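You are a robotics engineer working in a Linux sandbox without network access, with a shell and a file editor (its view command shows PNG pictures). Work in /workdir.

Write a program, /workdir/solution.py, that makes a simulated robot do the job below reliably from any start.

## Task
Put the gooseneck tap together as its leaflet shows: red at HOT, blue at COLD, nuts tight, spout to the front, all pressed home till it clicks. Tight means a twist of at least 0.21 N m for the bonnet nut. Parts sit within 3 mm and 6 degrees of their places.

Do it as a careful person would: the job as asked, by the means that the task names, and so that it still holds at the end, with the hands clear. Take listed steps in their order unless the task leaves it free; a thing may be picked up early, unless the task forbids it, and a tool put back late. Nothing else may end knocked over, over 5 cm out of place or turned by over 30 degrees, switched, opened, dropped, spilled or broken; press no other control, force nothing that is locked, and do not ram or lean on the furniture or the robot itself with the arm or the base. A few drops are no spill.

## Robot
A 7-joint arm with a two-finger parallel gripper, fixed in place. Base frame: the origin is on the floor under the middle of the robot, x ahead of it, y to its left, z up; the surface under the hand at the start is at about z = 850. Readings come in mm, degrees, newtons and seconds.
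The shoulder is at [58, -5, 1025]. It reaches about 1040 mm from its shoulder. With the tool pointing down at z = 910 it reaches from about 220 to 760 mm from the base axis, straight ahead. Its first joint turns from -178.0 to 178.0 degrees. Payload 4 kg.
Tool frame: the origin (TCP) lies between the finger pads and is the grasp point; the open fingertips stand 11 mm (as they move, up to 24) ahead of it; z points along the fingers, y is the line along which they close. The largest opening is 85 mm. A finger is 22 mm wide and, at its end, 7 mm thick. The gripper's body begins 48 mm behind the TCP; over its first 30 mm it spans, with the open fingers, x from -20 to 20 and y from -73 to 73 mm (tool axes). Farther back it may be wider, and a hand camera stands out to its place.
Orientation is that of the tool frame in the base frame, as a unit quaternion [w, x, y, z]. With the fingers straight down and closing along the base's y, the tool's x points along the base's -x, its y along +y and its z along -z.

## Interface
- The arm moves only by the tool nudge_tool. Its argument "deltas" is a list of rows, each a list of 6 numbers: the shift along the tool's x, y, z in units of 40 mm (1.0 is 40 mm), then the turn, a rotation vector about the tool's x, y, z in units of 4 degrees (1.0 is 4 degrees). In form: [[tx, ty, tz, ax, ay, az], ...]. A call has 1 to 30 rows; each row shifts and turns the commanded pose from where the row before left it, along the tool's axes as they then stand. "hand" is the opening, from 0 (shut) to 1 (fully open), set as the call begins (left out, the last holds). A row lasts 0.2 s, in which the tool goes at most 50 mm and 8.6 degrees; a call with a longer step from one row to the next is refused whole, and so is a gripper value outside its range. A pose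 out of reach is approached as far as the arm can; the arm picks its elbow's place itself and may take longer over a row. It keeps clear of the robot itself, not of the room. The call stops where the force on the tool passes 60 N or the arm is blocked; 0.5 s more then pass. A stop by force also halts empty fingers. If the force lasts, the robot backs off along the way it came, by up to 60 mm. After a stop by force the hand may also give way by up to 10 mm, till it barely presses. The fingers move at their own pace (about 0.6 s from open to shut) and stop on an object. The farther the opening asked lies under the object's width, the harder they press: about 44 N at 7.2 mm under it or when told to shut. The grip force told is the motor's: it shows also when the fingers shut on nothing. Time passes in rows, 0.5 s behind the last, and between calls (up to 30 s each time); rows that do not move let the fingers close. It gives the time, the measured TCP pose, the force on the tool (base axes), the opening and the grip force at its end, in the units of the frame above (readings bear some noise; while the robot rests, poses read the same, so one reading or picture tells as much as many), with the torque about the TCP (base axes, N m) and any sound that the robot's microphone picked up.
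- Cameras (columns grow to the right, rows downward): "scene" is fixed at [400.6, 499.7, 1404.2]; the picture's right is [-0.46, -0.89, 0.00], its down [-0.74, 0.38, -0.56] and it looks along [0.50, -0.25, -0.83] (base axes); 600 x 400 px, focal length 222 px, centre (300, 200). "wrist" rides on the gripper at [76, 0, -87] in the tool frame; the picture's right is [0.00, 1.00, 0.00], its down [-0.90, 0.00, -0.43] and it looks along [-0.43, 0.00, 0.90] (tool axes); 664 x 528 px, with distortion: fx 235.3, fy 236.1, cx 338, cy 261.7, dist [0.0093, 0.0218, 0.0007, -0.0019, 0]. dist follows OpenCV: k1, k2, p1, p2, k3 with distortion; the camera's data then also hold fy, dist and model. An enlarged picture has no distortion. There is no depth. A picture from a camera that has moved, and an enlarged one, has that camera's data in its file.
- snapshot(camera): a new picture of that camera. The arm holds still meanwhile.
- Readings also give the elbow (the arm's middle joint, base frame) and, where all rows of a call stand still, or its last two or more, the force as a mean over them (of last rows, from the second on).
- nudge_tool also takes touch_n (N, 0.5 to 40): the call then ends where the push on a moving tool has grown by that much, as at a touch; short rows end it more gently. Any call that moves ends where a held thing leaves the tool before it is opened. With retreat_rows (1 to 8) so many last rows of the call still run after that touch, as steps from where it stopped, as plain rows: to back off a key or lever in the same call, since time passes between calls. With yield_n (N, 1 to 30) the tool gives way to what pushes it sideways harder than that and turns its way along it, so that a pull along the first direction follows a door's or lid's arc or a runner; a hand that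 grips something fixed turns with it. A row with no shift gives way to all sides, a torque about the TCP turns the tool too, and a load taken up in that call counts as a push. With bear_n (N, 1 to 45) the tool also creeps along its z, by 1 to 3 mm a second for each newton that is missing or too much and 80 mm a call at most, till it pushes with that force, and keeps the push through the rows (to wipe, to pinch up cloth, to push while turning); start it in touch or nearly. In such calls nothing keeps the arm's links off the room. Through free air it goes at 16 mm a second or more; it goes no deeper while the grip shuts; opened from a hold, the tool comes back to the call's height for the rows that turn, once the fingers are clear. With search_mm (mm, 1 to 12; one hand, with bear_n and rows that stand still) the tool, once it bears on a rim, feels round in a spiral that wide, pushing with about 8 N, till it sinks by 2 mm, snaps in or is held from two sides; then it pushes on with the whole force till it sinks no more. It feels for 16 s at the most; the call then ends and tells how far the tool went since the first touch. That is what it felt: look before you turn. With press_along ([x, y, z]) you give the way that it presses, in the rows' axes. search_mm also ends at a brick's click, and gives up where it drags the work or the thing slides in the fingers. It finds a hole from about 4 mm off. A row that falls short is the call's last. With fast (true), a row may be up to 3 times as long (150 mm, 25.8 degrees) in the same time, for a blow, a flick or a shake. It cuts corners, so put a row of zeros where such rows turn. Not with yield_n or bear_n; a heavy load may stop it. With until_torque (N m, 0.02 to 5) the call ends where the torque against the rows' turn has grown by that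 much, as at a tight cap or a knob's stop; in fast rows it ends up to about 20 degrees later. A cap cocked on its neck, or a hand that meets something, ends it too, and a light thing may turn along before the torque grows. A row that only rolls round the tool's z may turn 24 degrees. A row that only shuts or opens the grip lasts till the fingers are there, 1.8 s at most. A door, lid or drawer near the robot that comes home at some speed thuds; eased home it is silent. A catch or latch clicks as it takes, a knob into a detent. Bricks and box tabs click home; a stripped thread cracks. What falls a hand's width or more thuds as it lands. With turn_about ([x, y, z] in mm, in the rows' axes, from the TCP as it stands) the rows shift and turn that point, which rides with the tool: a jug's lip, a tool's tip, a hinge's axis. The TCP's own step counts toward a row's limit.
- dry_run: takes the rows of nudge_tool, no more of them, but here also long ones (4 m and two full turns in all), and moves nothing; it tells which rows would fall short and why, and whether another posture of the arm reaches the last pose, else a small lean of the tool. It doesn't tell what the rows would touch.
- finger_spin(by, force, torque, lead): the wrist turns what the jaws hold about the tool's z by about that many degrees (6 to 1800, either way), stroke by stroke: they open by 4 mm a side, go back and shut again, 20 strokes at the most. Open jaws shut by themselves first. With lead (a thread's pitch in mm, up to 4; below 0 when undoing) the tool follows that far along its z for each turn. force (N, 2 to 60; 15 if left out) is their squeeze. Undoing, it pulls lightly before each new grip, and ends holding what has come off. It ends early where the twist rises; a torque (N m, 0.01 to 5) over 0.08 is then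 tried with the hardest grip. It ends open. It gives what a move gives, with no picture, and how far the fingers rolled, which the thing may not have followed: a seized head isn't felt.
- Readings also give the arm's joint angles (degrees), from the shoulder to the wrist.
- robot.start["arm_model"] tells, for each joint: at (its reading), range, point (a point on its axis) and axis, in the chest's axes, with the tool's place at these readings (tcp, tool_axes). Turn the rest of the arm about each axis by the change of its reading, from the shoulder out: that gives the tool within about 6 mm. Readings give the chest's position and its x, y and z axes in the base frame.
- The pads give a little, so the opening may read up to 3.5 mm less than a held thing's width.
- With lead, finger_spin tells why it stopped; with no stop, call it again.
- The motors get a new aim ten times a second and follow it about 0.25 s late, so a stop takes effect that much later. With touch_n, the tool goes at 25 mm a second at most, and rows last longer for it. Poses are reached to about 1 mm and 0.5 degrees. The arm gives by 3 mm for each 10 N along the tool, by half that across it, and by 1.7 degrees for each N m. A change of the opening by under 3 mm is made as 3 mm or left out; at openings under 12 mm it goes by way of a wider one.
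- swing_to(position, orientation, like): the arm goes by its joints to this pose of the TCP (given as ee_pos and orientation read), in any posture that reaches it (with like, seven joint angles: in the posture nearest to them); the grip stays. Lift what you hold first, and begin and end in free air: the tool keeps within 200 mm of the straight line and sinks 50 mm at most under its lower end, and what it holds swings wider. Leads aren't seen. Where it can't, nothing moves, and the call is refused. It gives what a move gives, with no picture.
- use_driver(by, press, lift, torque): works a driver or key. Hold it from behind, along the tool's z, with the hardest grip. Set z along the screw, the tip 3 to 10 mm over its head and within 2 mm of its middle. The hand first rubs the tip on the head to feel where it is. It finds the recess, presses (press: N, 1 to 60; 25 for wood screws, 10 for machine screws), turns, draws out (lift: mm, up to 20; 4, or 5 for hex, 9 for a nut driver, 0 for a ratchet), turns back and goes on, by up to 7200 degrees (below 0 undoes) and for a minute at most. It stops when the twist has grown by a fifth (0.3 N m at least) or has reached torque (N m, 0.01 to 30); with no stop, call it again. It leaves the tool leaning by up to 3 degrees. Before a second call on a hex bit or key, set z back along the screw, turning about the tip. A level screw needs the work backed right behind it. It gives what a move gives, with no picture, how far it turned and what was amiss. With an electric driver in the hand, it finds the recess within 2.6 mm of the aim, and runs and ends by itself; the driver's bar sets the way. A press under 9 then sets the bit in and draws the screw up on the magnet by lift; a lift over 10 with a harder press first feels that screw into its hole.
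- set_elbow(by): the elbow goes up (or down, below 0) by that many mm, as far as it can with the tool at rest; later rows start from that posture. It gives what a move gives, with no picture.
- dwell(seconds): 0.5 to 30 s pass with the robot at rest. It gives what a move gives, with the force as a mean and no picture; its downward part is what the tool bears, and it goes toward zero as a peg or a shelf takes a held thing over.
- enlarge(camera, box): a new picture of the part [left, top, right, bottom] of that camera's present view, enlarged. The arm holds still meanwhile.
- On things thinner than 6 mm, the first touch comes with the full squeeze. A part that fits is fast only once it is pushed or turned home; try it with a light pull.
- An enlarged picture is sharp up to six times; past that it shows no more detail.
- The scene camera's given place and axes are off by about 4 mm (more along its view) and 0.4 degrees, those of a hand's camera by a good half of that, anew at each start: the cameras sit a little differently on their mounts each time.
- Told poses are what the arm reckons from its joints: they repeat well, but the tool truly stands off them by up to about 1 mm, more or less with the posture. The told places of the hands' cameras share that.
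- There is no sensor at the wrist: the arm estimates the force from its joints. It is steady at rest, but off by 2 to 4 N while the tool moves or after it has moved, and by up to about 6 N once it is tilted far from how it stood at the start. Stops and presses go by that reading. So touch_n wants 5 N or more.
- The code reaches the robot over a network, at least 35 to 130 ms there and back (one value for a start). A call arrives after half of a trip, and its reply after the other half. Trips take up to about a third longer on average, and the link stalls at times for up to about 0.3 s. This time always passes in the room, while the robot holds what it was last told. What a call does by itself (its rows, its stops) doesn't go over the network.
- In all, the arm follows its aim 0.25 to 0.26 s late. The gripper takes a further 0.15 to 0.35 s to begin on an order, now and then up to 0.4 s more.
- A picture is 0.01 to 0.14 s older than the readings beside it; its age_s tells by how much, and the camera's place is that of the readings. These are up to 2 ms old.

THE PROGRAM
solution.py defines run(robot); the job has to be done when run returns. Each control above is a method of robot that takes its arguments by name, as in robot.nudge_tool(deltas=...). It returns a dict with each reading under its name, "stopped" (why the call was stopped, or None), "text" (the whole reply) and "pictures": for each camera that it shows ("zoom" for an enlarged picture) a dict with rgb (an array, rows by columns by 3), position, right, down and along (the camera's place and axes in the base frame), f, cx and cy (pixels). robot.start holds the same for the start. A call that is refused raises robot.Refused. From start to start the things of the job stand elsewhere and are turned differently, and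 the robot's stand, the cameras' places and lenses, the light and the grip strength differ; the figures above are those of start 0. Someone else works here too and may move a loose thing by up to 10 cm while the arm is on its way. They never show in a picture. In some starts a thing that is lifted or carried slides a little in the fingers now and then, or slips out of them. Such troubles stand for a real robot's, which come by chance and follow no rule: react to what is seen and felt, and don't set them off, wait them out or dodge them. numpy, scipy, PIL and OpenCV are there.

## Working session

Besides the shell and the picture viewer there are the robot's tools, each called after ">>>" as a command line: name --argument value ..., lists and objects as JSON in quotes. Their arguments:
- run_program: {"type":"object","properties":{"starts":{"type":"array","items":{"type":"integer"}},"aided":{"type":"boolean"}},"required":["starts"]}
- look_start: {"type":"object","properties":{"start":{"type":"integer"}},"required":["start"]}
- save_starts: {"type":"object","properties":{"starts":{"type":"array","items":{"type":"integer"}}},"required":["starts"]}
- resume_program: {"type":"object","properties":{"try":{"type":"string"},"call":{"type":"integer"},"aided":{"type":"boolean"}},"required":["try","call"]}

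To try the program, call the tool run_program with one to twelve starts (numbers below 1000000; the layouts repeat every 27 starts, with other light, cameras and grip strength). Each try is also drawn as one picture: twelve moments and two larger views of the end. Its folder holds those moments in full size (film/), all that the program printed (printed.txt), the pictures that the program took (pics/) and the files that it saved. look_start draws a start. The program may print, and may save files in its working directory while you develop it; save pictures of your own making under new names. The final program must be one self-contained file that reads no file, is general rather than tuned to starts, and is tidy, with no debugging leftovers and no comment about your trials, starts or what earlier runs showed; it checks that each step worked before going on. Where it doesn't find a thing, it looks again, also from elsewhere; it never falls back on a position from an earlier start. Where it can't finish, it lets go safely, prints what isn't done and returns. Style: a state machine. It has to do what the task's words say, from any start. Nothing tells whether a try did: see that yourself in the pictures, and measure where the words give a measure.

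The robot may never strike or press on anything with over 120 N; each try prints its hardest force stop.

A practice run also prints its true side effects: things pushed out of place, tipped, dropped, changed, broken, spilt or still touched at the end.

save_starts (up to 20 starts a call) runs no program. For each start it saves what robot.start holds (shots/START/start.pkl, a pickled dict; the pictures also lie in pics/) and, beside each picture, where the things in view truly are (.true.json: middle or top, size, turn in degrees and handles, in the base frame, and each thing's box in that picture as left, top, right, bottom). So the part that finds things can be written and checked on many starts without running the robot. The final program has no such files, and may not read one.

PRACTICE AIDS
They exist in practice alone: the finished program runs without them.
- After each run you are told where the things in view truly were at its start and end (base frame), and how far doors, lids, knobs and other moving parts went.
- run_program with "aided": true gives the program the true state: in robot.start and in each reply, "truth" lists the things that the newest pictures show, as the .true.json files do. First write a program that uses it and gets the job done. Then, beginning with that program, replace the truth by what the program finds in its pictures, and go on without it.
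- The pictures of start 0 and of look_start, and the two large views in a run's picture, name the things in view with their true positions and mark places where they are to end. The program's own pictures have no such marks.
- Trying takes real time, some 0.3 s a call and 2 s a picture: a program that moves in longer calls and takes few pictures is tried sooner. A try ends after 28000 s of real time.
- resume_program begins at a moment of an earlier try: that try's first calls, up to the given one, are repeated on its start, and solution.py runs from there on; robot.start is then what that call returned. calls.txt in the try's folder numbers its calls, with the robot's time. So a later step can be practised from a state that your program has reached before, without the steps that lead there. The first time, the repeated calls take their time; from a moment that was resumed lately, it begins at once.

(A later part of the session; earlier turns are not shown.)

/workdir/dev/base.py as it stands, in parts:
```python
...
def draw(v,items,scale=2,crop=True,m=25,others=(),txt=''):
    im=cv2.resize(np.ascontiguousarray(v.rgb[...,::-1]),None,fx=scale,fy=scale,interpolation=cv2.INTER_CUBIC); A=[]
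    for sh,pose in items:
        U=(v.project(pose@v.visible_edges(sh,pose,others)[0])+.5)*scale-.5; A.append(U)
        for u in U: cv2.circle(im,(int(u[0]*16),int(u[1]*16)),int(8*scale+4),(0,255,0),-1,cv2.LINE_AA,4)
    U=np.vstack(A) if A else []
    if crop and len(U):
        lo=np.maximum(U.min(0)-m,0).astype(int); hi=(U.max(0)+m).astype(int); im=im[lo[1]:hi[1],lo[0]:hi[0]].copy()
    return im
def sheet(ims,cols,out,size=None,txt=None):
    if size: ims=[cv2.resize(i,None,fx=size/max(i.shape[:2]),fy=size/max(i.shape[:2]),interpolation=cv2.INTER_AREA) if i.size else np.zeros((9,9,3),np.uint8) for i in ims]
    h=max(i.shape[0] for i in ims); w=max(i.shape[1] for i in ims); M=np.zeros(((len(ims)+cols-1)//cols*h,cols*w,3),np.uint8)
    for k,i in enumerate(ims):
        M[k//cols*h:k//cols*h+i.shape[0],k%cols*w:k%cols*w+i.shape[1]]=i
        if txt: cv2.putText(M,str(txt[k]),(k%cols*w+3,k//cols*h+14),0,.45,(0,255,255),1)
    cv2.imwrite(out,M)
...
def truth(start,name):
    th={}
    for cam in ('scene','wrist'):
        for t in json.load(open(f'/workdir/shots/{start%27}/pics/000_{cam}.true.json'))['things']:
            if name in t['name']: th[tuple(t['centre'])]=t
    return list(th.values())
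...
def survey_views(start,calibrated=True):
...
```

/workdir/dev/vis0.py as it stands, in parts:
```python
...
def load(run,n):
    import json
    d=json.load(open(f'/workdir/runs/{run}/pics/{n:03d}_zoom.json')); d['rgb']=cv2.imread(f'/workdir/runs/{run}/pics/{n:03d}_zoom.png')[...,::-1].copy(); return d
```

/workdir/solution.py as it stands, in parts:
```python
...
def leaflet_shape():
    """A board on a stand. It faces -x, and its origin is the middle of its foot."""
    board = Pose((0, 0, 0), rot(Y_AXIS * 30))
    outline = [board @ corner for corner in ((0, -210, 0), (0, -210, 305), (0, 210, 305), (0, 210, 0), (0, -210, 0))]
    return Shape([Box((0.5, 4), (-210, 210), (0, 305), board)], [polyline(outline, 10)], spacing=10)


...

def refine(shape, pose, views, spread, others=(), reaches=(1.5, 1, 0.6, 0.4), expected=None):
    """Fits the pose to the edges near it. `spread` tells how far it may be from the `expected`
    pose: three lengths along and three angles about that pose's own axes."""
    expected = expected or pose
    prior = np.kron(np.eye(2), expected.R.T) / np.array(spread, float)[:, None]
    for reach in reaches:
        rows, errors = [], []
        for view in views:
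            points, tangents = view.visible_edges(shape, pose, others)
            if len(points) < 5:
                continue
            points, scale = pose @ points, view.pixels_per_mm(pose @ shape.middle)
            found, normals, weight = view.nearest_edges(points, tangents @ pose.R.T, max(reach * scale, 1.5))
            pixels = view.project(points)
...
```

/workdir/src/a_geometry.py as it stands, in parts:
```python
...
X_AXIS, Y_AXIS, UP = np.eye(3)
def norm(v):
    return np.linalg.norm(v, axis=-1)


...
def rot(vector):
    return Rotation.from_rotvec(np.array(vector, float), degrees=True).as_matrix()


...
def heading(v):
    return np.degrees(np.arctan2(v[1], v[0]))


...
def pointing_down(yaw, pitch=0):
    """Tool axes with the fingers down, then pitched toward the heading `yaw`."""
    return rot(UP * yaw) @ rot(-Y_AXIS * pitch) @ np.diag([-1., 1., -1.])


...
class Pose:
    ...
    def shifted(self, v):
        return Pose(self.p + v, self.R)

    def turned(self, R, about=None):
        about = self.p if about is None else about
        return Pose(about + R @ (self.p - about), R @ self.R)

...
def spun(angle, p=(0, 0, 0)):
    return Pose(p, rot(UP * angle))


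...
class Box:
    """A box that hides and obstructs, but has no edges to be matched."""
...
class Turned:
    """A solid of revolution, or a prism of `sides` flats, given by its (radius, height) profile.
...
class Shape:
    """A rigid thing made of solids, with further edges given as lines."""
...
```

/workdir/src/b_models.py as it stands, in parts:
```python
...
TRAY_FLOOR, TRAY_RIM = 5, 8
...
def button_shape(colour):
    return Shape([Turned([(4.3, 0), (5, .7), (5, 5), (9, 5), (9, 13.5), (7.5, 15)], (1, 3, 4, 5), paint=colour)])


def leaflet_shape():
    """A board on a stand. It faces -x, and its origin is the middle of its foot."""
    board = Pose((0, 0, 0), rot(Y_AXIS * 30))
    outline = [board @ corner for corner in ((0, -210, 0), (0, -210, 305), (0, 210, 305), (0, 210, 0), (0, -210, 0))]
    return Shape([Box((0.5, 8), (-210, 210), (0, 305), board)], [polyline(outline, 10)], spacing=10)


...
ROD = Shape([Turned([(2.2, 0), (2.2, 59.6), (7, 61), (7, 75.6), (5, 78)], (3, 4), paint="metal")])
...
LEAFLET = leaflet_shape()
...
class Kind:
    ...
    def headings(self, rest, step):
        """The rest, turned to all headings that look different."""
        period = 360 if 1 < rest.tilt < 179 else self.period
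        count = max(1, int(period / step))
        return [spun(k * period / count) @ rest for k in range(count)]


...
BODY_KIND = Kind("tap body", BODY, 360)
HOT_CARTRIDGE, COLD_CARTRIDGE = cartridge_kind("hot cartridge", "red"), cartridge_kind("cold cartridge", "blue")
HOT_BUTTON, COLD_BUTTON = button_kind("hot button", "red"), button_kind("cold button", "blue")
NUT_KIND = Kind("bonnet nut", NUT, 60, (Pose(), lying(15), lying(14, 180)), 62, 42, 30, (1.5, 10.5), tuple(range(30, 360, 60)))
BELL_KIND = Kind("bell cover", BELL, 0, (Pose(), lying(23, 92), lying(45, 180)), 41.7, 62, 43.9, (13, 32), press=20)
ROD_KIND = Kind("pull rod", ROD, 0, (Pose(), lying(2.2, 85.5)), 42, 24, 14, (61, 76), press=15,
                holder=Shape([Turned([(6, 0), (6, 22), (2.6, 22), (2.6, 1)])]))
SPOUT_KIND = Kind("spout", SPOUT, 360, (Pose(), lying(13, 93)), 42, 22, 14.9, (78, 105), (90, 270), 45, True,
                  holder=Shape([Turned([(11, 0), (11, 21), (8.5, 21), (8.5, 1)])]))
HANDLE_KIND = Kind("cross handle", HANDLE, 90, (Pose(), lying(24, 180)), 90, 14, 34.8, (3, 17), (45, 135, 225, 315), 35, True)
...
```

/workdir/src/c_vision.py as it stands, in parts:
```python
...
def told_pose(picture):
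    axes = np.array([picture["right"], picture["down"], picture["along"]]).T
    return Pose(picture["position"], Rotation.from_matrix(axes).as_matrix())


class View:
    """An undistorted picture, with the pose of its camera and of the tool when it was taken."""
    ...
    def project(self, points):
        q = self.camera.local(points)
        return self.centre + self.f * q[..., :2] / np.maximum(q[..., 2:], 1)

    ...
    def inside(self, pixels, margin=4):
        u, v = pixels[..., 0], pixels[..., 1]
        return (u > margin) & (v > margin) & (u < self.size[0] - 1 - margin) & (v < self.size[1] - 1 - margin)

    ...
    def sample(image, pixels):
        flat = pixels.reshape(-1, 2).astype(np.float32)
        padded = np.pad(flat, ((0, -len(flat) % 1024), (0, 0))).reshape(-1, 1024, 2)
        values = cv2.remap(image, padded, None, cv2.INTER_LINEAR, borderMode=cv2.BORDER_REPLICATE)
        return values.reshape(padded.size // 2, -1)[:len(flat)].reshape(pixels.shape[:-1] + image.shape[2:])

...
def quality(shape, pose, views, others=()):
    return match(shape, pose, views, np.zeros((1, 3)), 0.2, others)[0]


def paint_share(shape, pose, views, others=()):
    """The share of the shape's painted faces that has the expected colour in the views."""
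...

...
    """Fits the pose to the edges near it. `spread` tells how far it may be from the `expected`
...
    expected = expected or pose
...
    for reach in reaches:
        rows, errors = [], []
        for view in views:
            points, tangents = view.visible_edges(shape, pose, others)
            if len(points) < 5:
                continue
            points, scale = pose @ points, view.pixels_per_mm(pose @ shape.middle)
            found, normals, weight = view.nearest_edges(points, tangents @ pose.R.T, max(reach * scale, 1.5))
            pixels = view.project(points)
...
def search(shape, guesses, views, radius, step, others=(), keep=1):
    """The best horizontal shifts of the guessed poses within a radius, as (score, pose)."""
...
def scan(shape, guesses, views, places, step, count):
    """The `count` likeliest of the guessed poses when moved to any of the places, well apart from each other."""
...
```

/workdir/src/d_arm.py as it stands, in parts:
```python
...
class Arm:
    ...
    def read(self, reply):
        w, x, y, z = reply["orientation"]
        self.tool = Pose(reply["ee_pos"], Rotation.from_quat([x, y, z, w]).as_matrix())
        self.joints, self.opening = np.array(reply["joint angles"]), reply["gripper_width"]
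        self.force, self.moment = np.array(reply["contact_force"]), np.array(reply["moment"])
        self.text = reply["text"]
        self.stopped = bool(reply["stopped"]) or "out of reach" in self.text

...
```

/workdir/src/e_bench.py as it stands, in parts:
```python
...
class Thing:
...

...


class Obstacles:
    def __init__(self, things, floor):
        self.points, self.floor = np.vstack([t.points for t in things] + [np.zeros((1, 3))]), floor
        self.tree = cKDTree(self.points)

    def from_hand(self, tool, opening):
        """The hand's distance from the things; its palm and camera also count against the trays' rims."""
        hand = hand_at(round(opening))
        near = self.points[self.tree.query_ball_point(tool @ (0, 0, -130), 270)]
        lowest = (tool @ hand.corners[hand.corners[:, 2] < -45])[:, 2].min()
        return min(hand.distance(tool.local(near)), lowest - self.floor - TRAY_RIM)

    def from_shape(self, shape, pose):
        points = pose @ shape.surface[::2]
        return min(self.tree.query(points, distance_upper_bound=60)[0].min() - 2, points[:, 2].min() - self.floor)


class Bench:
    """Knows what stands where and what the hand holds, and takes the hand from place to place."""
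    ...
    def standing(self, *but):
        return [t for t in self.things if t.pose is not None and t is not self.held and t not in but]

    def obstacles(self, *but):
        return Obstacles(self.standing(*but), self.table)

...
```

```bash
cd /workdir && cat src/c_vision2.py >> src/c_vision.py && rm src/c_vision2.py && python3 - <<'E'
s=open('/workdir/src/c_vision.py').read()
s=s.replace('''def refine(shape, pose, views, spread, others=(), reaches=(1.5, 1, 0.6, 0.4), expected=None):
    """Fits the pose to the edges near it. `spread` tells how far it may be from the `expected`
    pose: three lengths along and three angles about that pose's own axes."""
    expected = expected or pose
    prior = np.kron(np.eye(2), expected.R.T) / np.array(spread, float)[:, None]
''','''def refine(shape, pose, views, spread, others=(), reaches=(1.5, 1, 0.6, 0.4), expected=None, axes=np.eye(3)):
    """Fits the pose to the edges near it. `spread` tells how far it may be from the `expected`
    pose: three lengths along and three angles about the `axes`."""
    expected = expected or pose
    prior = np.kron(np.eye(2), axes.T) / np.array(spread, float)[:, None]
''')
open('/workdir/src/c_vision.py','w').write(s)
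s=open('/workdir/src/b_models.py').read()
s=s.replace("Box((0.5, 4), (-210, 210), (0, 305), board)","Box((0.5, 8), (-210, 210), (0, 305), board)")
open('/workdir/src/b_models.py','w').write(s)
s=open('/workdir/src/e_bench.py').read()
s=s.replace('''class Obstacles:''','''class Part(Thing):
    def __init__(self, kind):
        super().__init__(kind.shape)
        self.kind, self.mounted = kind, False


class Obstacles:''')
open('/workdir/src/e_bench.py','w').write(s)
E
cat > src/g_finder.py <<'E'


# ---------------------------------------------------------------------------------------------
# Finding things
# ---------------------------------------------------------------------------------------------

class Finder:
    def __init__(self, bench):
        self.bench = bench

    def screens(self, part, pose):
        """What may hide the part, if it stands at that pose."""
        things = [(t.shape, t.pose) for t in self.bench.standing(part)]
        if part.kind.holder and pose.tilt < 20:
            things.append((part.kind.holder, Pose(pose.p)))
        return things

    def vacant(self, part, pose):
        """Whether no other known thing stands there."""
        points = pose @ part.shape.surface
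        near = self.bench.obstacles(part).tree.query(points, distance_upper_bound=3)[0] < 3
        return near.mean() < 0.3

    def score(self, part, pose, views):
        others = self.screens(part, pose)
        edges = quality(part.shape, pose, views, others)
        if part.kind is BODY_KIND:
            return edges
        return edges * min(1, paint_share(part.shape, pose, views, others) / 0.5)

    def fit(self, part, guess, views, radius, turns=(0,), rises=(0,)):
        """The best pose near the guess, with its score."""
        shape, middle = part.shape, guess @ part.shape.middle
        views = [v for v in views if v.inside(v.project(middle), 8)]
        views = sorted(views, key=lambda v: norm(v.camera.p - middle))[:4]
        others = self.screens(part, guess)
        guesses = [guess.turned(rot(UP * turn), middle).shifted(UP * rise) for turn in turns for rise in rises]
        start = search(shape, guesses, views, radius, max(1, radius / 8), others)[0][1]
        fits = []
        for lean in (0.1,) if part.kind is BODY_KIND else (2,) if part.kind.holder else (0.3, 6):
            pose = refine(shape, start, views, (5, 5, 3, lean, lean, 10), others, (2, 1.5, 1, 0.6, 0.4))
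            fits.append((self.score(part, pose, views) - 0.008 * lean, pose))
        return max(fits, key=lambda f: f[0])

    def candidates(self, part, views, centre, half, rests):
        """Where the part may be within a rectangle, as (score, pose), the likeliest first."""
        kind, size = part.kind, part.shape.radius
        step, turn = (4, 6) if size > 90 else (3, 10) if size > 50 else (2.5, 10) if size > 27 else (2.2, 20)
        floor = self.bench.table + (0 if kind is BODY_KIND else TRAY_FLOOR if kind.holder else TRAY_FLOOR / 2)
        ticks = [np.arange(c - h, c + h, step) for c, h in zip(centre, half)]
        places = np.stack(np.meshgrid(*ticks, [floor]), -1).reshape(-1, 3)
        guesses = [pose for rest in rests for pose in kind.headings(rest, turn)]
        rises = (0,) if kind is BODY_KIND or kind.holder else (-TRAY_FLOOR / 2, TRAY_FLOOR / 2)
        found = []
        for guess in scan(part.shape, guesses, views, places, step, 12):
            if self.vacant(part, guess):
                turns = (0,) if guess.tilt % 180 < 1 and not kind.period else (-turn / 2, 0, turn / 2)
                found.append(self.fit(part, guess, views, 3, turns + (180,) * (kind is BODY_KIND), rises))
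        return sorted(found, key=lambda f: -f[0])
E
cat > dev/f2.py <<'E'
from base import *
class A: pass
R={}
for st in map(int,sys.argv[1:]):
    vs,b=survey_views(st); bench=Bench(None); bench.table=b.p[2]; F=Finder(bench); out=[]
    s0=pickle.load(open(f'/workdir/shots/{st}/start.pkl','rb')); pic=s0['pictures']['scene']; sv=View(pic,told_pose(pic),Pose(s0['ee_pos'],pointing_down(0)),85)
    t=time.time()
    r=search(LEAFLET,[spun(a,(700,120,850)) for a in (-8,-4,0,4,8)],vs+[sv],260,5)
    p=refine(LEAFLET,r[0][1],vs+[sv],(20,20,2,.3,.3,3),reaches=(8,5,3)); bench.things.append(Thing(LEAFLET,p))
    print('##',st,'leaflet',round(r[0][0],2),p.p.round(),round(p.yaw,1),round(time.time()-t,1))
    for kind in (BODY_KIND,BELL_KIND,BELL_KIND,HANDLE_KIND,HANDLE_KIND,NUT_KIND,NUT_KIND,HOT_CARTRIDGE,COLD_CARTRIDGE,SPOUT_KIND,ROD_KIND,HOT_BUTTON,COLD_BUTTON):
        t=time.time(); part=Part(kind); bench.things.append(part)
        c=F.candidates(part,vs,(530,110),(250,590),kind.rests if 'button' in kind.name else kind.rests[:1])
        tr=truth(st,kind.name)
        ok=lambda p:any(norm((p@kind.shape.middle)[:2]-x['centre'][:2])<7 for x in tr)
        good=[(s,p) for s,p in c if ok(p)]; bad=[s for s,p in c if not ok(p)]
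        part.pose=c[0][1]; m=part.middle
        x=min(tr,key=lambda x:norm(m[:2]-x['centre'][:2])) if tr else None
        print(f"  {kind.name[:9]:9} {'ok ' if ok(c[0][1]) else 'BAD'} {[round(s,2) for s,_ in good][:3]} vs {round(max(bad+[0]),2)}",*( [(m-x['centre']).round(1),round(part.pose.yaw),x['yaw'],round(part.pose.tilt),x['tilt']] if x else [m.round()]),f"{time.time()-t:.1f}s",flush=True)
E
cd dev; (python3 f2.py 2 6 9 10 14 > o1.txt & python3 f2.py 18 20 23 26 > o2.txt; wait); cat o1.txt o2.txt | sed 's/np.float64//g; s/[()]//g'
```

```text
## 2 leaflet 0.51 [669. 140. 855.] -0.0 1.0
  tap body  ok  [0.62, 0.3] vs 0.3 [0.3 0.3 0.5] -104 -104.0 0 0 30.4s
  bell cove ok  [0.83, 0.77] vs 0.44 [ 1.4  1.5 -2.5] 0 113.0 0 0 2.4s
  bell cove ok  [0.77] vs 0.44 [0.4 0.2 0.4] 0 -54.0 0 0 2.4s
  cross han ok  [0.68, 0.59] vs 0.27 [ 0.7 -0.4  0.8] -1 -90.0 0 0 7.0s
  cross han ok  [0.59] vs 0.27 [ 0.4 -0.7 -0.9] 49 -41.0 0 0 7.8s
  bonnet nu ok  [0.82, 0.8] vs 0.43 [-0.1  0.6 -0.6] 8 -172.0 0 0 6.7s
  bonnet nu ok  [0.8] vs 0.43 [ 0.   0.3 -0.4] 30 -90.0 0 0 4.3s
  hot cartr ok  [0.58] vs 0.08 [ 0.4 -0.5  1.2] 41 39.0 0 0 3.1s
  cold cart ok  [0.42] vs 0.08 [ 0.4 -0.2  1. ] -249 -52.0 0 0 2.9s
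  spout     ok  [0.7] vs 0.16 [ 0.5 -0.1 -0.5] 0 0.0 2 2 18.6s
  pull rod  BAD [] vs 0.55 [461. 511. 894.] 1.4s
  hot butto ok  [0.3, 0.29, 0.21] vs 0.13 [-2.6  0.1 -2.7] 0 -92.0 180 90 7.3s
  cold butt ok  [0.49, 0.33, 0.25] vs 0 [0.5 1.2 0.3] 0 -175.0 180 90 4.7s
## 6 leaflet 0.77 [719. 140. 854.] -0.2 0.7
  tap body  ok  [0.65, 0.36] vs 0.25 [ 0.  -0.2 -0.1] -93 -93.0 0 0 26.5s
  bell cove ok  [0.74, 0.72] vs 0.43 [ 1.1  1.6 -0.6] 0 137.0 0 0 2.3s
  bell cove ok  [0.72] vs 0.43 [ 1.   0.4 -0.7] 0 -111.0 0 0 2.5s
  cross han ok  [0.61, 0.61] vs 0.34 [0.3 0.2 0.2] 47 137.0 0 0 6.8s
  cross han ok  [0.61] vs 0.34 [-0.2 -0.3  0.7] 63 63.0 0 0 7.0s
  bonnet nu ok  [0.8, 0.79, 0.56] vs 0.46 [ 0.5  0.3 -1.2] 27 -93.0 0 0 8.3s
  bonnet nu ok  [0.79] vs 0.46 [ 0.3  0.5 -0.8] 1 -180.0 0 0 6.8s
  hot cartr ok  [0.57, 0.19] vs 0.12 [-0.   0.1  0. ] 61 -117.0 0 0 3.7s
  cold cart ok  [0.47] vs 0.15 [ 0.4  0.4 -0.6] -256 101.0 0 0 3.8s
  spout     ok  [0.64] vs 0.35 [-0.1  0.3 -0.6] -4 -4.0 2 2 19.0s
  pull rod  BAD [] vs 0.35 [530. 522. 895.] 1.7s
  hot butto ok  [0.47, 0.45, 0.38] vs 0.01 [-1.5  0.6 -2.8] 0 84.0 180 90 6.5s
  cold butt ok  [0.66, 0.55, 0.41] vs 0 [ 0.1 -0.5  0.6] 0 5.0 0 0 5.5s
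## 9 leaflet 0.64 [718.  41. 855.] -0.0 0.7
  tap body  ok  [0.69, 0.25] vs 0.33 [-0.3  0.4  0.1] 1 1.0 0 0 22.0s
  bell cove ok  [0.77, 0.69] vs 0.5 [-0.6  0.2 -0.5] 0 61.0 0 0 2.5s
  bell cove ok  [0.69] vs 0.5 [-0.1  0.2  0.7] 0 178.0 0 0 2.4s
  cross han ok  [0.64, 0.6] vs 0.34 [ 0.5  0.1 -0.3] 25 24.0 0 0 6.7s
  cross han ok  [0.6] vs 0.34 [-0.8  0.6  1. ] 35 34.0 0 0 6.6s
  bonnet nu ok  [0.79, 0.77, 0.51] vs 0.47 [-0.6  0.2  0.2] 23 143.0 0 0 7.6s
  bonnet nu ok  [0.77] vs 0.47 [-0.7 -0.1  0.3] 27 -93.0 0 0 6.6s
  hot cartr ok  [0.57] vs 0.16 [-0.6 -0.4  1. ] 87 88.0 0 0 3.2s
  cold cart ok  [0.49] vs 0.12 [ 0.  -0.7  0.1] 0 -180.0 0 0 2.8s
  spout     ok  [0.68] vs 0.26 [-1.1  1.4 -0. ] -3 -3.0 2 2 17.7s
  pull rod  BAD [0.37] vs 0.47 [ -23.3 -435.3   -3.2] 0 -93.0 0 2 1.5s
  hot butto ok  [0.83, 0.71, 0.38] vs 0.02 [-0.2  0.7  1.2] 0 104.0 0 0 6.7s
  cold butt ok  [0.79, 0.75] vs 0 [-0.2  0.9 -0.2] 0 10.0 180 180 6.6s
## 10 leaflet 0.56 [767. 140. 856.] -0.1 1.2
  tap body  ok  [0.64, 0.28] vs 0.21 [-0.6 -0.7 -0.2] -57 -57.0 0 0 26.1s
  bell cove ok  [0.75, 0.63] vs 0.44 [-0.5 -0.7  1.3] 0 -167.0 0 0 3.0s
  bell cove ok  [0.63] vs 0.44 [ 0.1 -0.4 -0.1] 0 -144.0 0 0 2.6s
  cross han ok  [0.64, 0.64] vs 0.33 [-0.8  0.   0.1] 60 151.0 0 0 6.6s
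  cross han ok  [0.64] vs 0.33 [-0.2 -0.8  0.4] 3 -87.0 0 0 7.2s
  bonnet nu ok  [0.81, 0.8, 0.4] vs 0.23 [-0.3 -0.4  0.1] 33 -87.0 0 0 7.5s
  bonnet nu ok  [0.8, 0.4] vs 0.23 [-0.9 -0.1  1.3] 20 -161.0 0 0 6.3s
  hot cartr ok  [0.6] vs 0.32 [-0.1 -0.4  0.1] -213 165.0 0 0 2.8s
  cold cart ok  [0.6] vs 0.05 [-0.4 -0.9  0.1] -227 134.0 0 0 2.5s
  spout     ok  [0.73] vs 0.41 [-0.6  0.1 -0.2] -12 -12.0 2 2 16.6s
  pull rod  BAD [0.31] vs 0.34 [ -49.7 -691.4   -1. ] 0 -87.0 1 2 1.7s
  hot butto ok  [0.69, 0.69, 0.34] vs 0 [-1.3 -1.2  1.2] 0 -158.0 0 0 6.9s
  cold butt ok  [0.74, 0.64, 0.44] vs 0.05 [-0.9 -0.9  0.9] 0 -16.0 0 0 6.6s
## 14 leaflet 0.67 [664. 187. 852.] -1.4 0.6
  tap body  ok  [0.7, 0.41] vs 0.32 [ 0.3  0.8 -2.5] 81 81.0 0 0 19.8s
  bell cove ok  [0.81, 0.8] vs 0.41 [ 1.2  2.3 -4.1] 0 102.0 0 0 2.5s
  bell cove ok  [0.8] vs 0.41 [ 0.3  1.7 -1.9] 0 175.0 0 0 2.2s
  cross han ok  [0.53, 0.46] vs 0.22 [ 1.2  0.4 -1.8] 51 -40.0 0 0 7.0s
  cross han ok  [0.46] vs 0.22 [ 0.6 -0.7 -3.6] 11 -169.0 11 6 6.7s
  bonnet nu ok  [0.82, 0.8] vs 0.41 [ 0.4  1.9 -1.8] 31 -90.0 0 0 4.9s
  bonnet nu ok  [0.8] vs 0.41 [ 0.4  1.8 -2.2] 31 -89.0 0 0 5.0s
  hot cartr ok  [0.58] vs 0.27 [ 0.1  0.  -1.8] -209 -48.0 0 0 2.7s
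  cold cart ok  [0.61] vs 0.07 [ 0.4  0.8 -1.5] 82 82.0 0 0 2.9s
  spout     ok  [0.72] vs 0.41 [ 0.9  0.4 -2.7] 0 0.0 2 2 16.9s
  pull rod  ok  [0.4] vs 0.27 [-0.4  1.  -1.6] 0 -89.0 2 2 1.5s
  hot butto ok  [0.51, 0.5, 0.37] vs 0.01 [ 0.7  3.3 -2. ] 0 -2.0 180 90 4.1s
  cold butt ok  [0.77, 0.64, 0.28] vs 0 [ 0.9  0.4 -1.2] 0 -5.0 0 0 3.6s
## 18 leaflet 0.69 [718.  91. 855.] -0.1 1.0
  tap body  ok  [0.65, 0.29] vs 0.26 [ 0.2  0.4 -0.6] 6 6.0 0 0 25.8s
  bell cove ok  [0.78, 0.7] vs 0.54 [ 1.9  1.8 -3.3] 0 -80.0 0 0 2.8s
  bell cove ok  [0.7] vs 0.54 [-0.3  0.8  1.1] 0 -49.0 0 0 2.5s
  cross han ok  [0.66, 0.62] vs 0.29 [0.1 0.5 0. ] 1 -88.0 0 0 6.7s
  cross han ok  [0.62] vs 0.29 [-1.1 -0.2  0.3] 7 -85.0 0 0 6.8s
  bonnet nu ok  [0.79, 0.79, 0.55] vs 0.44 [-0.5  1.   0.6] 30 -90.0 0 0 6.5s
  bonnet nu ok  [0.79, 0.55] vs 0.44 [-0.6  1.1  1. ] 30 -90.0 0 0 6.2s
  hot cartr ok  [0.61, 0.27] vs 0.09 [-0.6  0.9  0.7] -214 145.0 0 0 3.0s
  cold cart ok  [0.41] vs 0.07 [-0.5  0.5  1.2] 88 -11.0 0 0 3.0s
  spout     ok  [0.72] vs 0.36 [-0.5  0.8 -0.9] 3 2.0 2 2 17.6s
  pull rod  ok  [0.44] vs 0.34 [ 1.2  1.1 -0.2] 0 -90.0 0 2 1.2s
  hot butto ok  [0.78, 0.66, 0.47] vs 0.05 [0.5 0.1 0.1] 0 -164.0 0 0 5.3s
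  cold butt ok  [0.68, 0.38, 0.37] vs 0.19 [-0.5  1.1  0.1] 0 72.0 180 180 7.7s
## 20 leaflet 0.78 [668. 189. 854.] -0.1 1.3
  tap body  ok  [0.66, 0.41, 0.26] vs 0.28 [-0.4 -0.7 -0.4] -66 -66.0 0 0 25.0s
  bell cove ok  [0.81, 0.74] vs 0.43 [ 2.8  1.  -5.6] 0 -146.0 0 0 3.1s
  bell cove ok  [0.74] vs 0.43 [ 1.3 -0.1 -2.6] 0 3.0 0 0 2.5s
  cross han ok  [0.66, 0.59] vs 0.25 [-0.4 -0.  -0.8] 73 163.0 0 0 6.8s
  cross han ok  [0.59] vs 0.25 [-0.7 -0.3  0. ] 83 -96.0 0 0 7.2s
  bonnet nu ok  [0.79, 0.77, 0.3] vs 0.39 [-0.4 -0.5 -0.6] 46 -73.0 0 0 7.5s
  bonnet nu ok  [0.77] vs 0.39 [-0.1 -0.5 -1.8] 30 -90.0 0 0 4.9s
  hot cartr ok  [0.53] vs 0.18 [-0.7 -0.8 -0.4] -217 146.0 0 0 3.0s
  cold cart ok  [0.58] vs 0.07 [ 0.1 -0.9  0.8] 59 53.0 0 0 3.0s
  spout     ok  [0.64] vs 0.35 [-0.5 -0.3 -0.7] 4 4.0 1 2 19.1s
  pull rod  ok  [0.47] vs 0.28 [ 1.4 -0.1 -0.9] 0 -90.0 0 2 1.4s
  hot butto ok  [0.86, 0.7, 0.66] vs 0.15 [-0.9 -0.2 -0.2] 0 -158.0 0 0 6.9s
  cold butt ok  [0.33, 0.19, 0.19] vs 0.03 [-3.3 -0.1 -1.6] 0 -87.0 180 90 7.5s
## 23 leaflet 0.72 [668. 140. 855.] -0.1 1.4
  tap body  ok  [0.63, 0.42, 0.25] vs 0.26 [ 0.6  0.2 -0.9] -24 -23.0 0 0 25.0s
  bell cove ok  [0.71, 0.68] vs 0.43 [ 1.2  0.4 -0.9] 0 142.0 0 0 2.8s
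  bell cove ok  [0.68] vs 0.43 [0.8 0.2 0.3] 0 22.0 0 0 2.7s
  cross han ok  [0.67, 0.55] vs 0.31 [ 0.3 -0.5 -0.3] 13 13.0 0 0 7.2s
  cross han ok  [0.55] vs 0.31 [ 0.1  0.7 -0.7] 63 -117.0 0 6 7.9s
  bonnet nu ok  [0.79, 0.78, 0.37] vs 0.39 [ 0.   0.3 -2.3] 6 7.0 0 0 6.8s
  bonnet nu ok  [0.78, 0.37] vs 0.39 [ 0.2  0.4 -2. ] -3 57.0 0 0 6.0s
  hot cartr ok  [0.55] vs 0.14 [-0.2 -0.7  0.2] -242 -64.0 0 0 2.7s
  cold cart ok  [0.41, 0.08] vs 0.09 [-0.7  0.4 -1.7] 55 26.0 0 0 2.9s
  spout     ok  [0.6] vs 0.14 [ 0.2 -0.1 -1.5] 0 0.0 2 2 19.0s
  pull rod  ok  [0.38] vs 0.29 [ 0.1 -0.8  0.8] 0 -86.0 1 2 2.2s
  hot butto ok  [0.81, 0.7, 0.34] vs 0.0 [ 0.2 -0.2  0.1] 0 -103.0 0 0 7.0s
  cold butt ok  [0.74, 0.67, 0.29] vs 0.01 [ 0.4 -0.7 -0.7] 0 149.0 180 180 8.4s
## 26 leaflet 0.68 [719. 197. 852.] 0.3 1.0
  tap body  ok  [0.72, 0.22] vs 0.3 [-0.9 -0.8  0. ] -182 178.0 0 0 25.5s
  bell cove ok  [0.78, 0.71] vs 0.51 [ 3.4  1.2 -5.2] 0 34.0 0 0 2.6s
  bell cove ok  [0.71] vs 0.51 [ 3.2  0.7 -6.2] 0 95.0 0 0 2.0s
  cross han ok  [0.58, 0.56] vs 0.32 [-0.8 -0.9 -0.1] 13 -166.0 0 0 6.7s
  cross han ok  [0.56] vs 0.32 [-1.3 -0.2  0.1] 50 -40.0 0 0 6.5s
  bonnet nu ok  [0.82, 0.81, 0.3] vs 0.42 [-0.6 -0.4 -0.1] 27 -93.0 0 0 6.5s
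  bonnet nu ok  [0.81, 0.3] vs 0.42 [-0.3 -1.4 -0.8] 27 -93.0 0 0 6.2s
  hot cartr ok  [0.62, 0.31] vs 0.14 [-0.4 -1.2 -0.7] 22 -159.0 0 0 3.5s
  cold cart ok  [0.49] vs 0.08 [-0.6 -0.4 -0. ] -269 92.0 0 0 2.7s
  spout     ok  [0.66] vs 0.26 [-0.7 -0.3 -0.5] -3 -3.0 2 2 16.4s
  pull rod  ok  [0.36] vs 0.3 [ 0.4 -0.5 -0.5] 0 -93.0 0 2 1.1s
  hot butto ok  [0.4, 0.31, 0.26] vs 0.11 [-2.  -0.9  1.2] 0 -91.0 180 90 6.7s
  cold butt ok  [0.72, 0.59] vs 0.22 [-0.2 -0.8  0.1] 0 38.0 0 6 6.3s
```

```bash
cd /workdir/dev && cat > f3.py <<'E'
from base import *
ims=[];txt=[]
for st,kind in ((2,HOT_BUTTON),(2,COLD_BUTTON),(6,HOT_BUTTON),(14,HOT_BUTTON),(20,COLD_BUTTON),(26,HOT_BUTTON)):
    vs,b=survey_views(st); bench=Bench(None); bench.table=b.p[2]; F=Finder(bench); part=Part(kind); x=truth(st,kind.name)[0]
    c=F.candidates(part,vs,x['centre'][:2],(20,20),kind.rests[1:2])
    print(st,x['centre'],x['yaw'],[(round(s,2),(p@kind.shape.middle).round(1),round(heading(p.axis)),round(p.tilt)) for s,p in c[:2]])
    p=c[0][1]
    for v in sorted([v for v in vs if v.inside(v.project(p.p))],key=lambda v:norm(v.camera.p-p.p))[:3]:
        im=draw(v,[(kind.shape,p)],scale=6,m=50); ims.append(im)
    while len(ims)%3: ims.append(np.zeros((9,9,3),np.uint8))
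sheet(ims,6,'m1.png',260)
E
sed -i 's/int(8\*scale+4)/int(4*scale+8)/' base.py; python3 f3.py | sed 's/np.float64//g; s/array//g'
```

```text
Traceback (most recent call last):
  File "/workdir/dev/f3.py", line 5, in <module>
    c=F.candidates(part,vs,x['centre'][:2],(20,20),kind.rests[1:2])
  File "/workdir/src/g_finder.py", line 55, in candidates
    for guess in scan(part.shape, guesses, views, places, step, 12):
                 ~~~~^^^^^^^^^^^^^^^^^^^^^^^^^^^^^^^^^^^^^^^^^^^^^^
  File "/workdir/src/c_vision.py", line 212, in scan
    inside[inside] = view.sample(view.paint_near(paint), pixels[inside]) > 0.5
                     ~~~~~~~~~~~^^^^^^^^^^^^^^^^^^^^^^^^^^^^^^^^^^^^^^^^
  File "/workdir/src/c_vision.py", line 45, in sample
    values = cv2.remap(image, padded, None, cv2.INTER_LINEAR, borderMode=cv2.BORDER_REPLICATE)
cv2.error: OpenCV(4.12.0) /io/opencv/modules/imgproc/src/imgwarp.cpp:1703: error: (-215:Assertion failed) !_map1.empty() in function 'remap'
```

View /workdir/dev/m1.png

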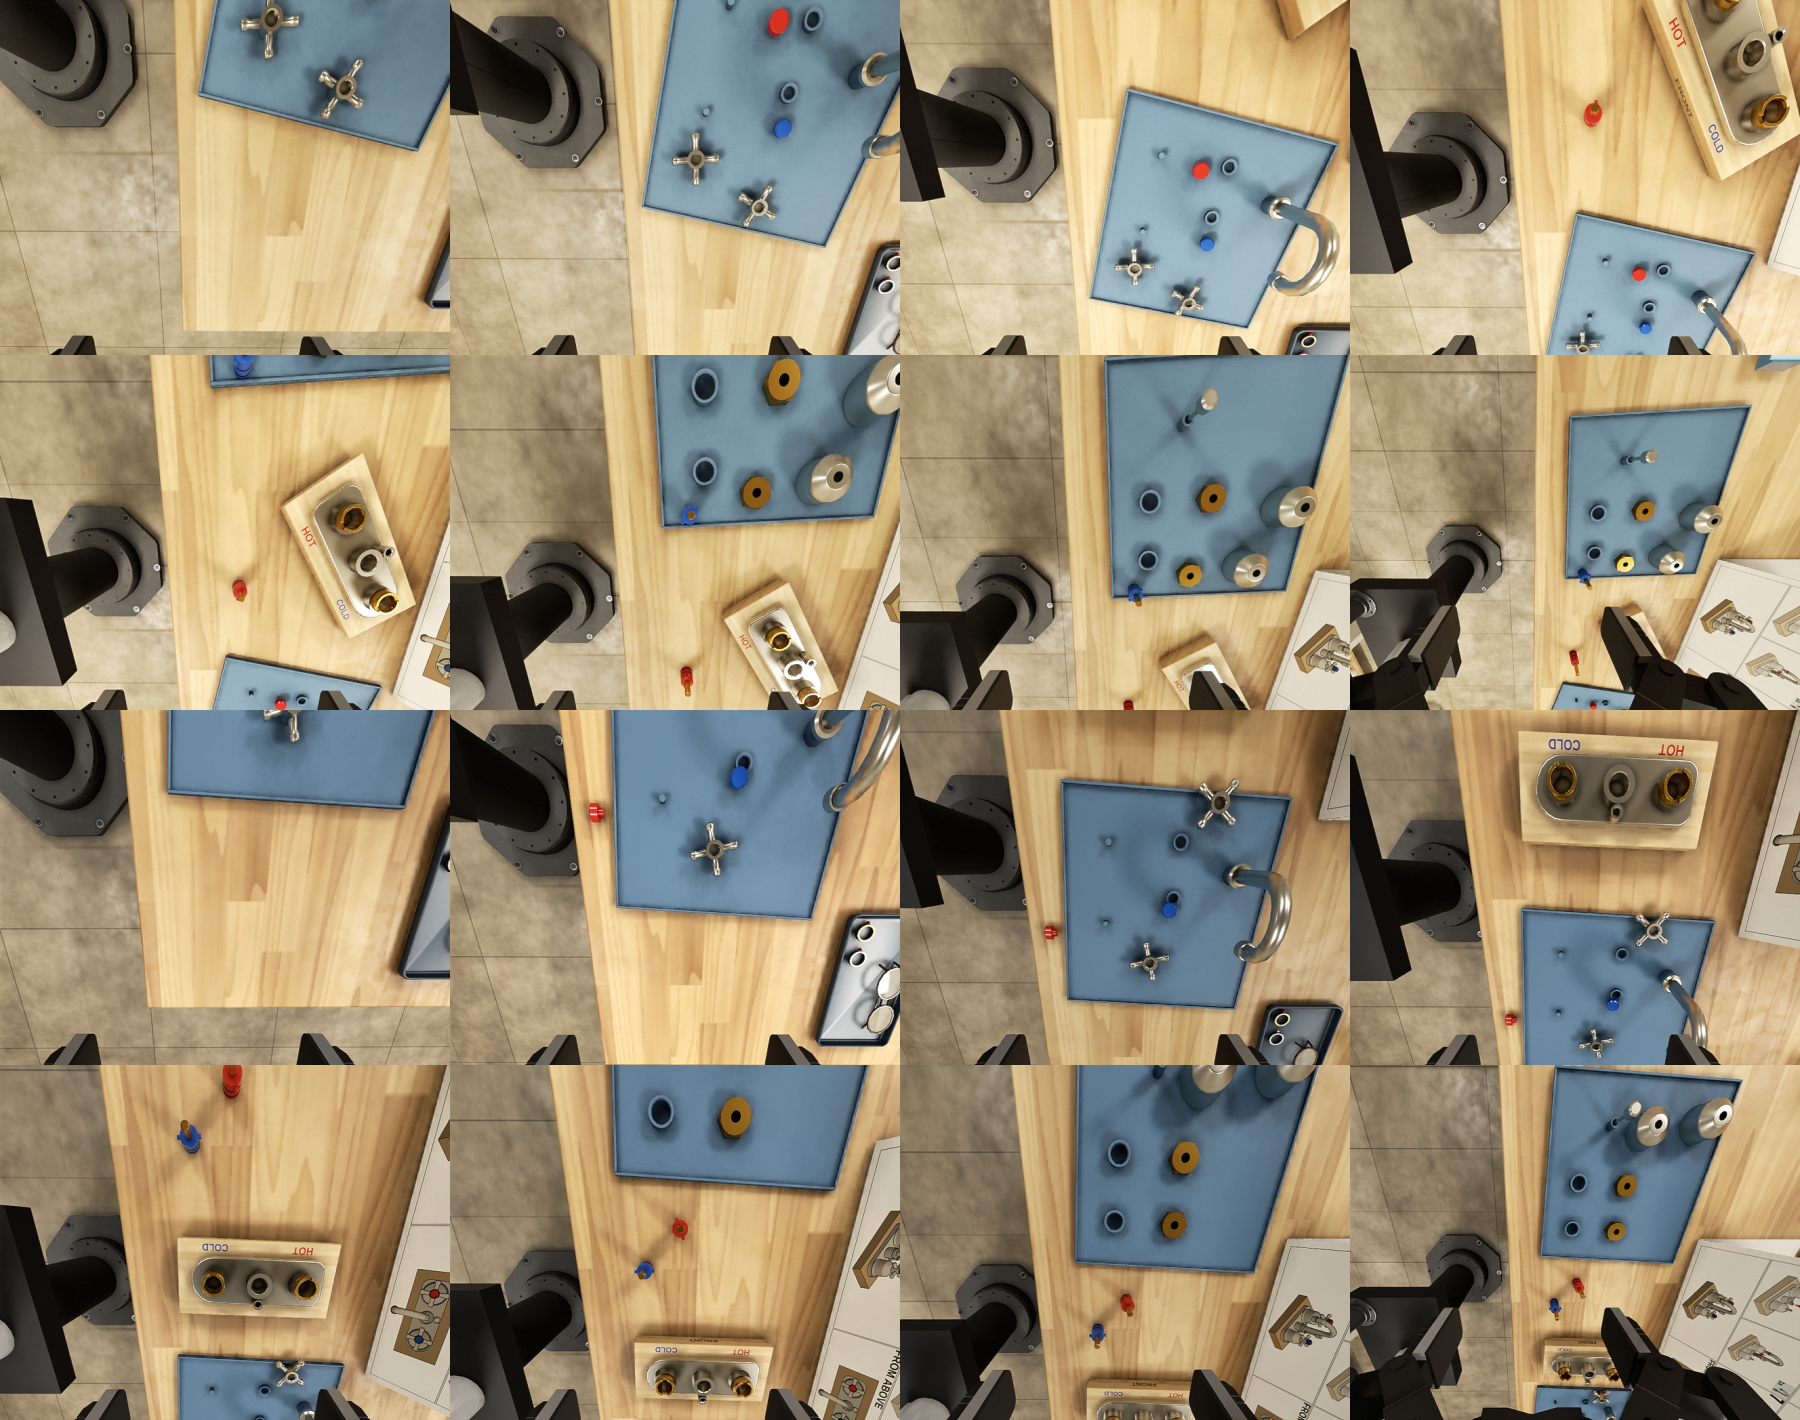

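```bash
cd /workdir/dev && sed -i 's/((0, -len(flat) % 1024), (0, 0))/((0, 1024 - len(flat) % 1024), (0, 0))/' ../src/c_vision.py && python3 f3.py | sed 's/np.float64//g; s/array//g'
```

```text
2 [358.0, -42.0, 859.0] -92.0 [((0.29), ([357.5, -42.3, 859.3]), 180, 90), ((0.23), ([356.6, -43.4, 858.4]), 82, 90)]
2 [478.0, -10.0, 859.0] -175.0 [((0.33), ([478.8,  -9.9, 859.9]), 94, 90), ((0.25), ([478.2,  -5.7, 858.9]), -92, 90)]
6 [653.0, -206.0, 864.0] 84.0 [((0.29), ([ 653. , -205.9,  864.5]), 174, 90), ((0.26), ([ 648.3, -205.3,  865.4]), -7, 90)]
14 [598.0, -10.0, 859.0] -2.0 [((0.5), ([598.8,  -8.2, 857. ]), 88, 90), ((0.37), ([599.2,  -4.5, 855.8]), -92, 90)]
20 [360.0, -89.0, 859.0] -87.0 [((0.34), ([358.9, -89.2, 858.4]), -176, 90), ((0.19), ([358.7, -89.8, 859.3]), 77, 90)]
26 [407.0, -145.0, 859.0] -91.0 [((0.33), ([ 405.7, -145.5,  858.9]), 180, 90), ((0.32), ([ 404.9, -146.7,  856.4]), 79, 90)]
```

View /workdir/dev/m1.png

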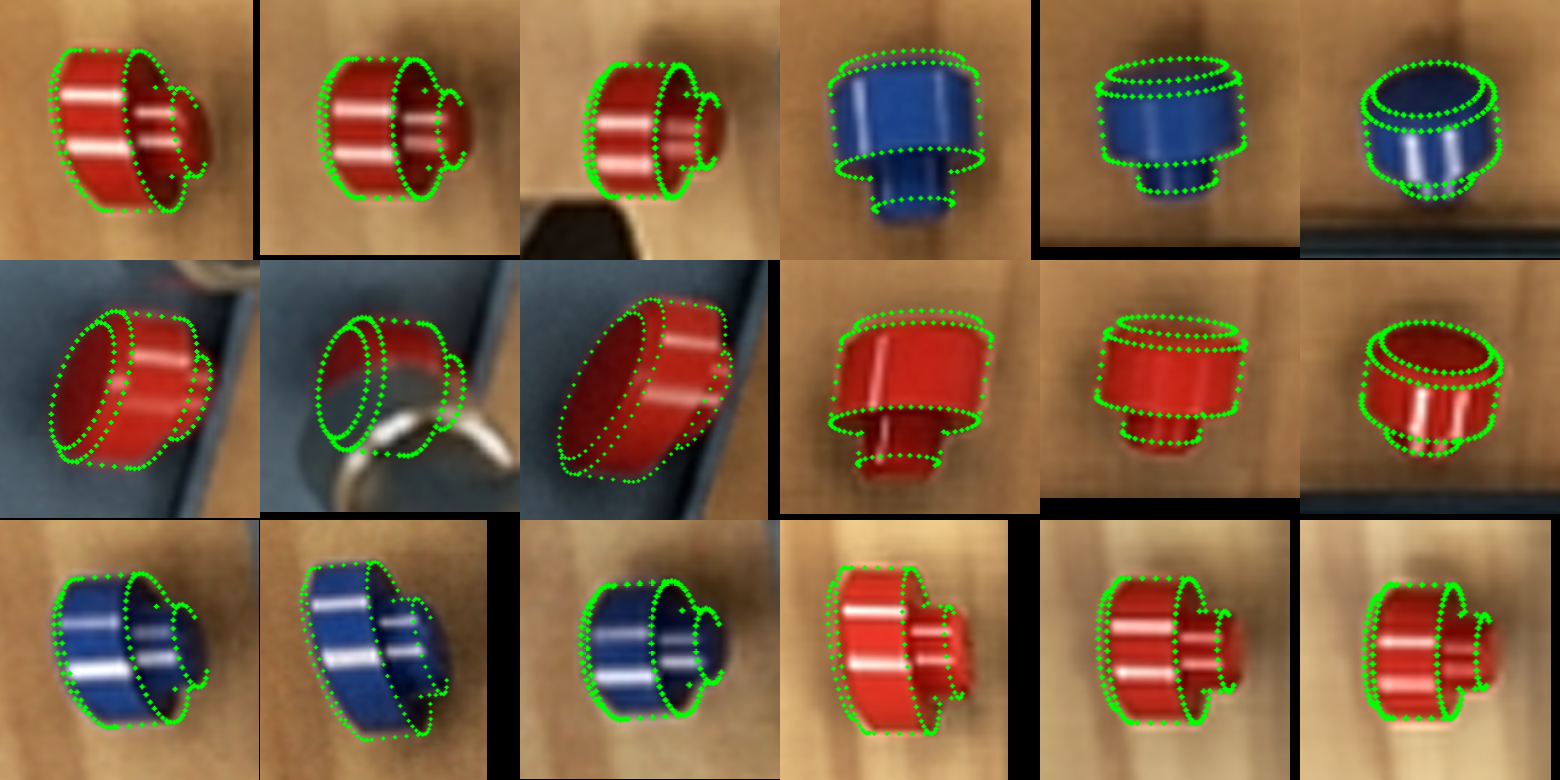

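```bash
cd /workdir/dev && sed -i 's/Turned(\[(4.3, 0), (5, .7), (5, 5), (9, 5), (9, 13.5), (7.5, 15)\], (1, 3, 4, 5), paint=colour)/Turned([(4.1, 0), (4.9, 1), (4.9, 6), (9, 6), (9, 15)], (0, 3, 4), paint=colour)/' ../src/b_models.py && sed -i 's/kind.rests\[1:2\])/kind.rests)/; s/c\[:2\]/c[:3]/' f3.py && python3 f3.py | sed 's/np.float64//g; s/array//g'; python3 - <<'E'
from base import *
ims=[]
for st in (9,10,14,26):
    vs,b=survey_views(st); x=truth(st,'rod')[0]; p=Pose(np.r_[x['centre'][:2],855])
    sh=Shape(ROD.solids+[Turned([(6,0),(6,22),(2.6,22),(2.6,1)],(0,1))])
    vv=sorted([v for v in vs if v.inside(v.project(p.p))],key=lambda v:norm(v.camera.p-p.p))[:3]
    p=refine(sh,search(sh,[p],vv,4,1)[0][1],vv,(5,5,.5,2,2,5)); print(p.p,p.axis*57,quality(sh,p,vv),paint_share(sh,p,vv))
    for v in vv: ims.append(draw(v,[(sh,p)],scale=5,m=50))
sheet(ims,6,'m2.png',300)
E
```

```text
2 [358.0, -42.0, 859.0] -92.0 [((0.34), ([358. , -42.1, 859. ]), 177, 90), ((0.25), ([356. , -42. , 857.6]), -90, 180), ((0.21), ([356.9, -42.9, 859.1]), 72, 90)]
2 [478.0, -10.0, 859.0] -175.0 [((0.41), ([478.4,  -8.6, 857.4]), 121, 180), ((0.39), ([478.8, -10.8, 858.2]), 94, 90), ((0.32), ([478.6, -13.1, 857.4]), 180, 180)]
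6 [653.0, -206.0, 864.0] 84.0 [((0.37), ([ 651.3, -205.3,  862.5]), -71, 180), ((0.28), ([ 653.2, -205.8,  865.4]), 176, 97), ((0.25), ([ 647.9, -205.3,  865.3]), -6, 90)]
14 [598.0, -10.0, 859.0] -2.0 [((0.58), ([599.2,  -9.2, 856.1]), 88, 90), ((0.48), ([599. ,  -6.4, 855.8]), -14, 180), ((0.43), ([599.1,  -3.1, 855.8]), -91, 90)]
20 [360.0, -89.0, 859.0] -87.0 [((0.38), ([359.4, -88.9, 858.3]), -177, 90), ((0.31), ([356.8, -89.2, 858.8]), 20, 180), ((0.22), ([358.3, -89.5, 858.1]), 79, 90)]
26 [407.0, -145.0, 859.0] -91.0 [((0.38), ([ 404.4, -145.5,  859. ]), -94, 180), ((0.31), ([ 405.6, -146.2,  858.3]), 81, 90), ((0.24), ([ 405.8, -141.7,  855.8]), -100, 90)]
[520.67 384.87 854.99] [ 1.01  0.13 56.99] 0.5150909085284376 0.32391664
[560.23 511.58 855.06] [ 1.83  0.49 56.97] 0.5880423638445361 0.26350737
[461.42 509.85 854.84] [ 1.53  0.29 56.98] 0.5572756469923672 0.34848493
[530.73 562.75 855.02] [ 1.97  0.24 56.97] 0.6813456896851341 0.255291
```

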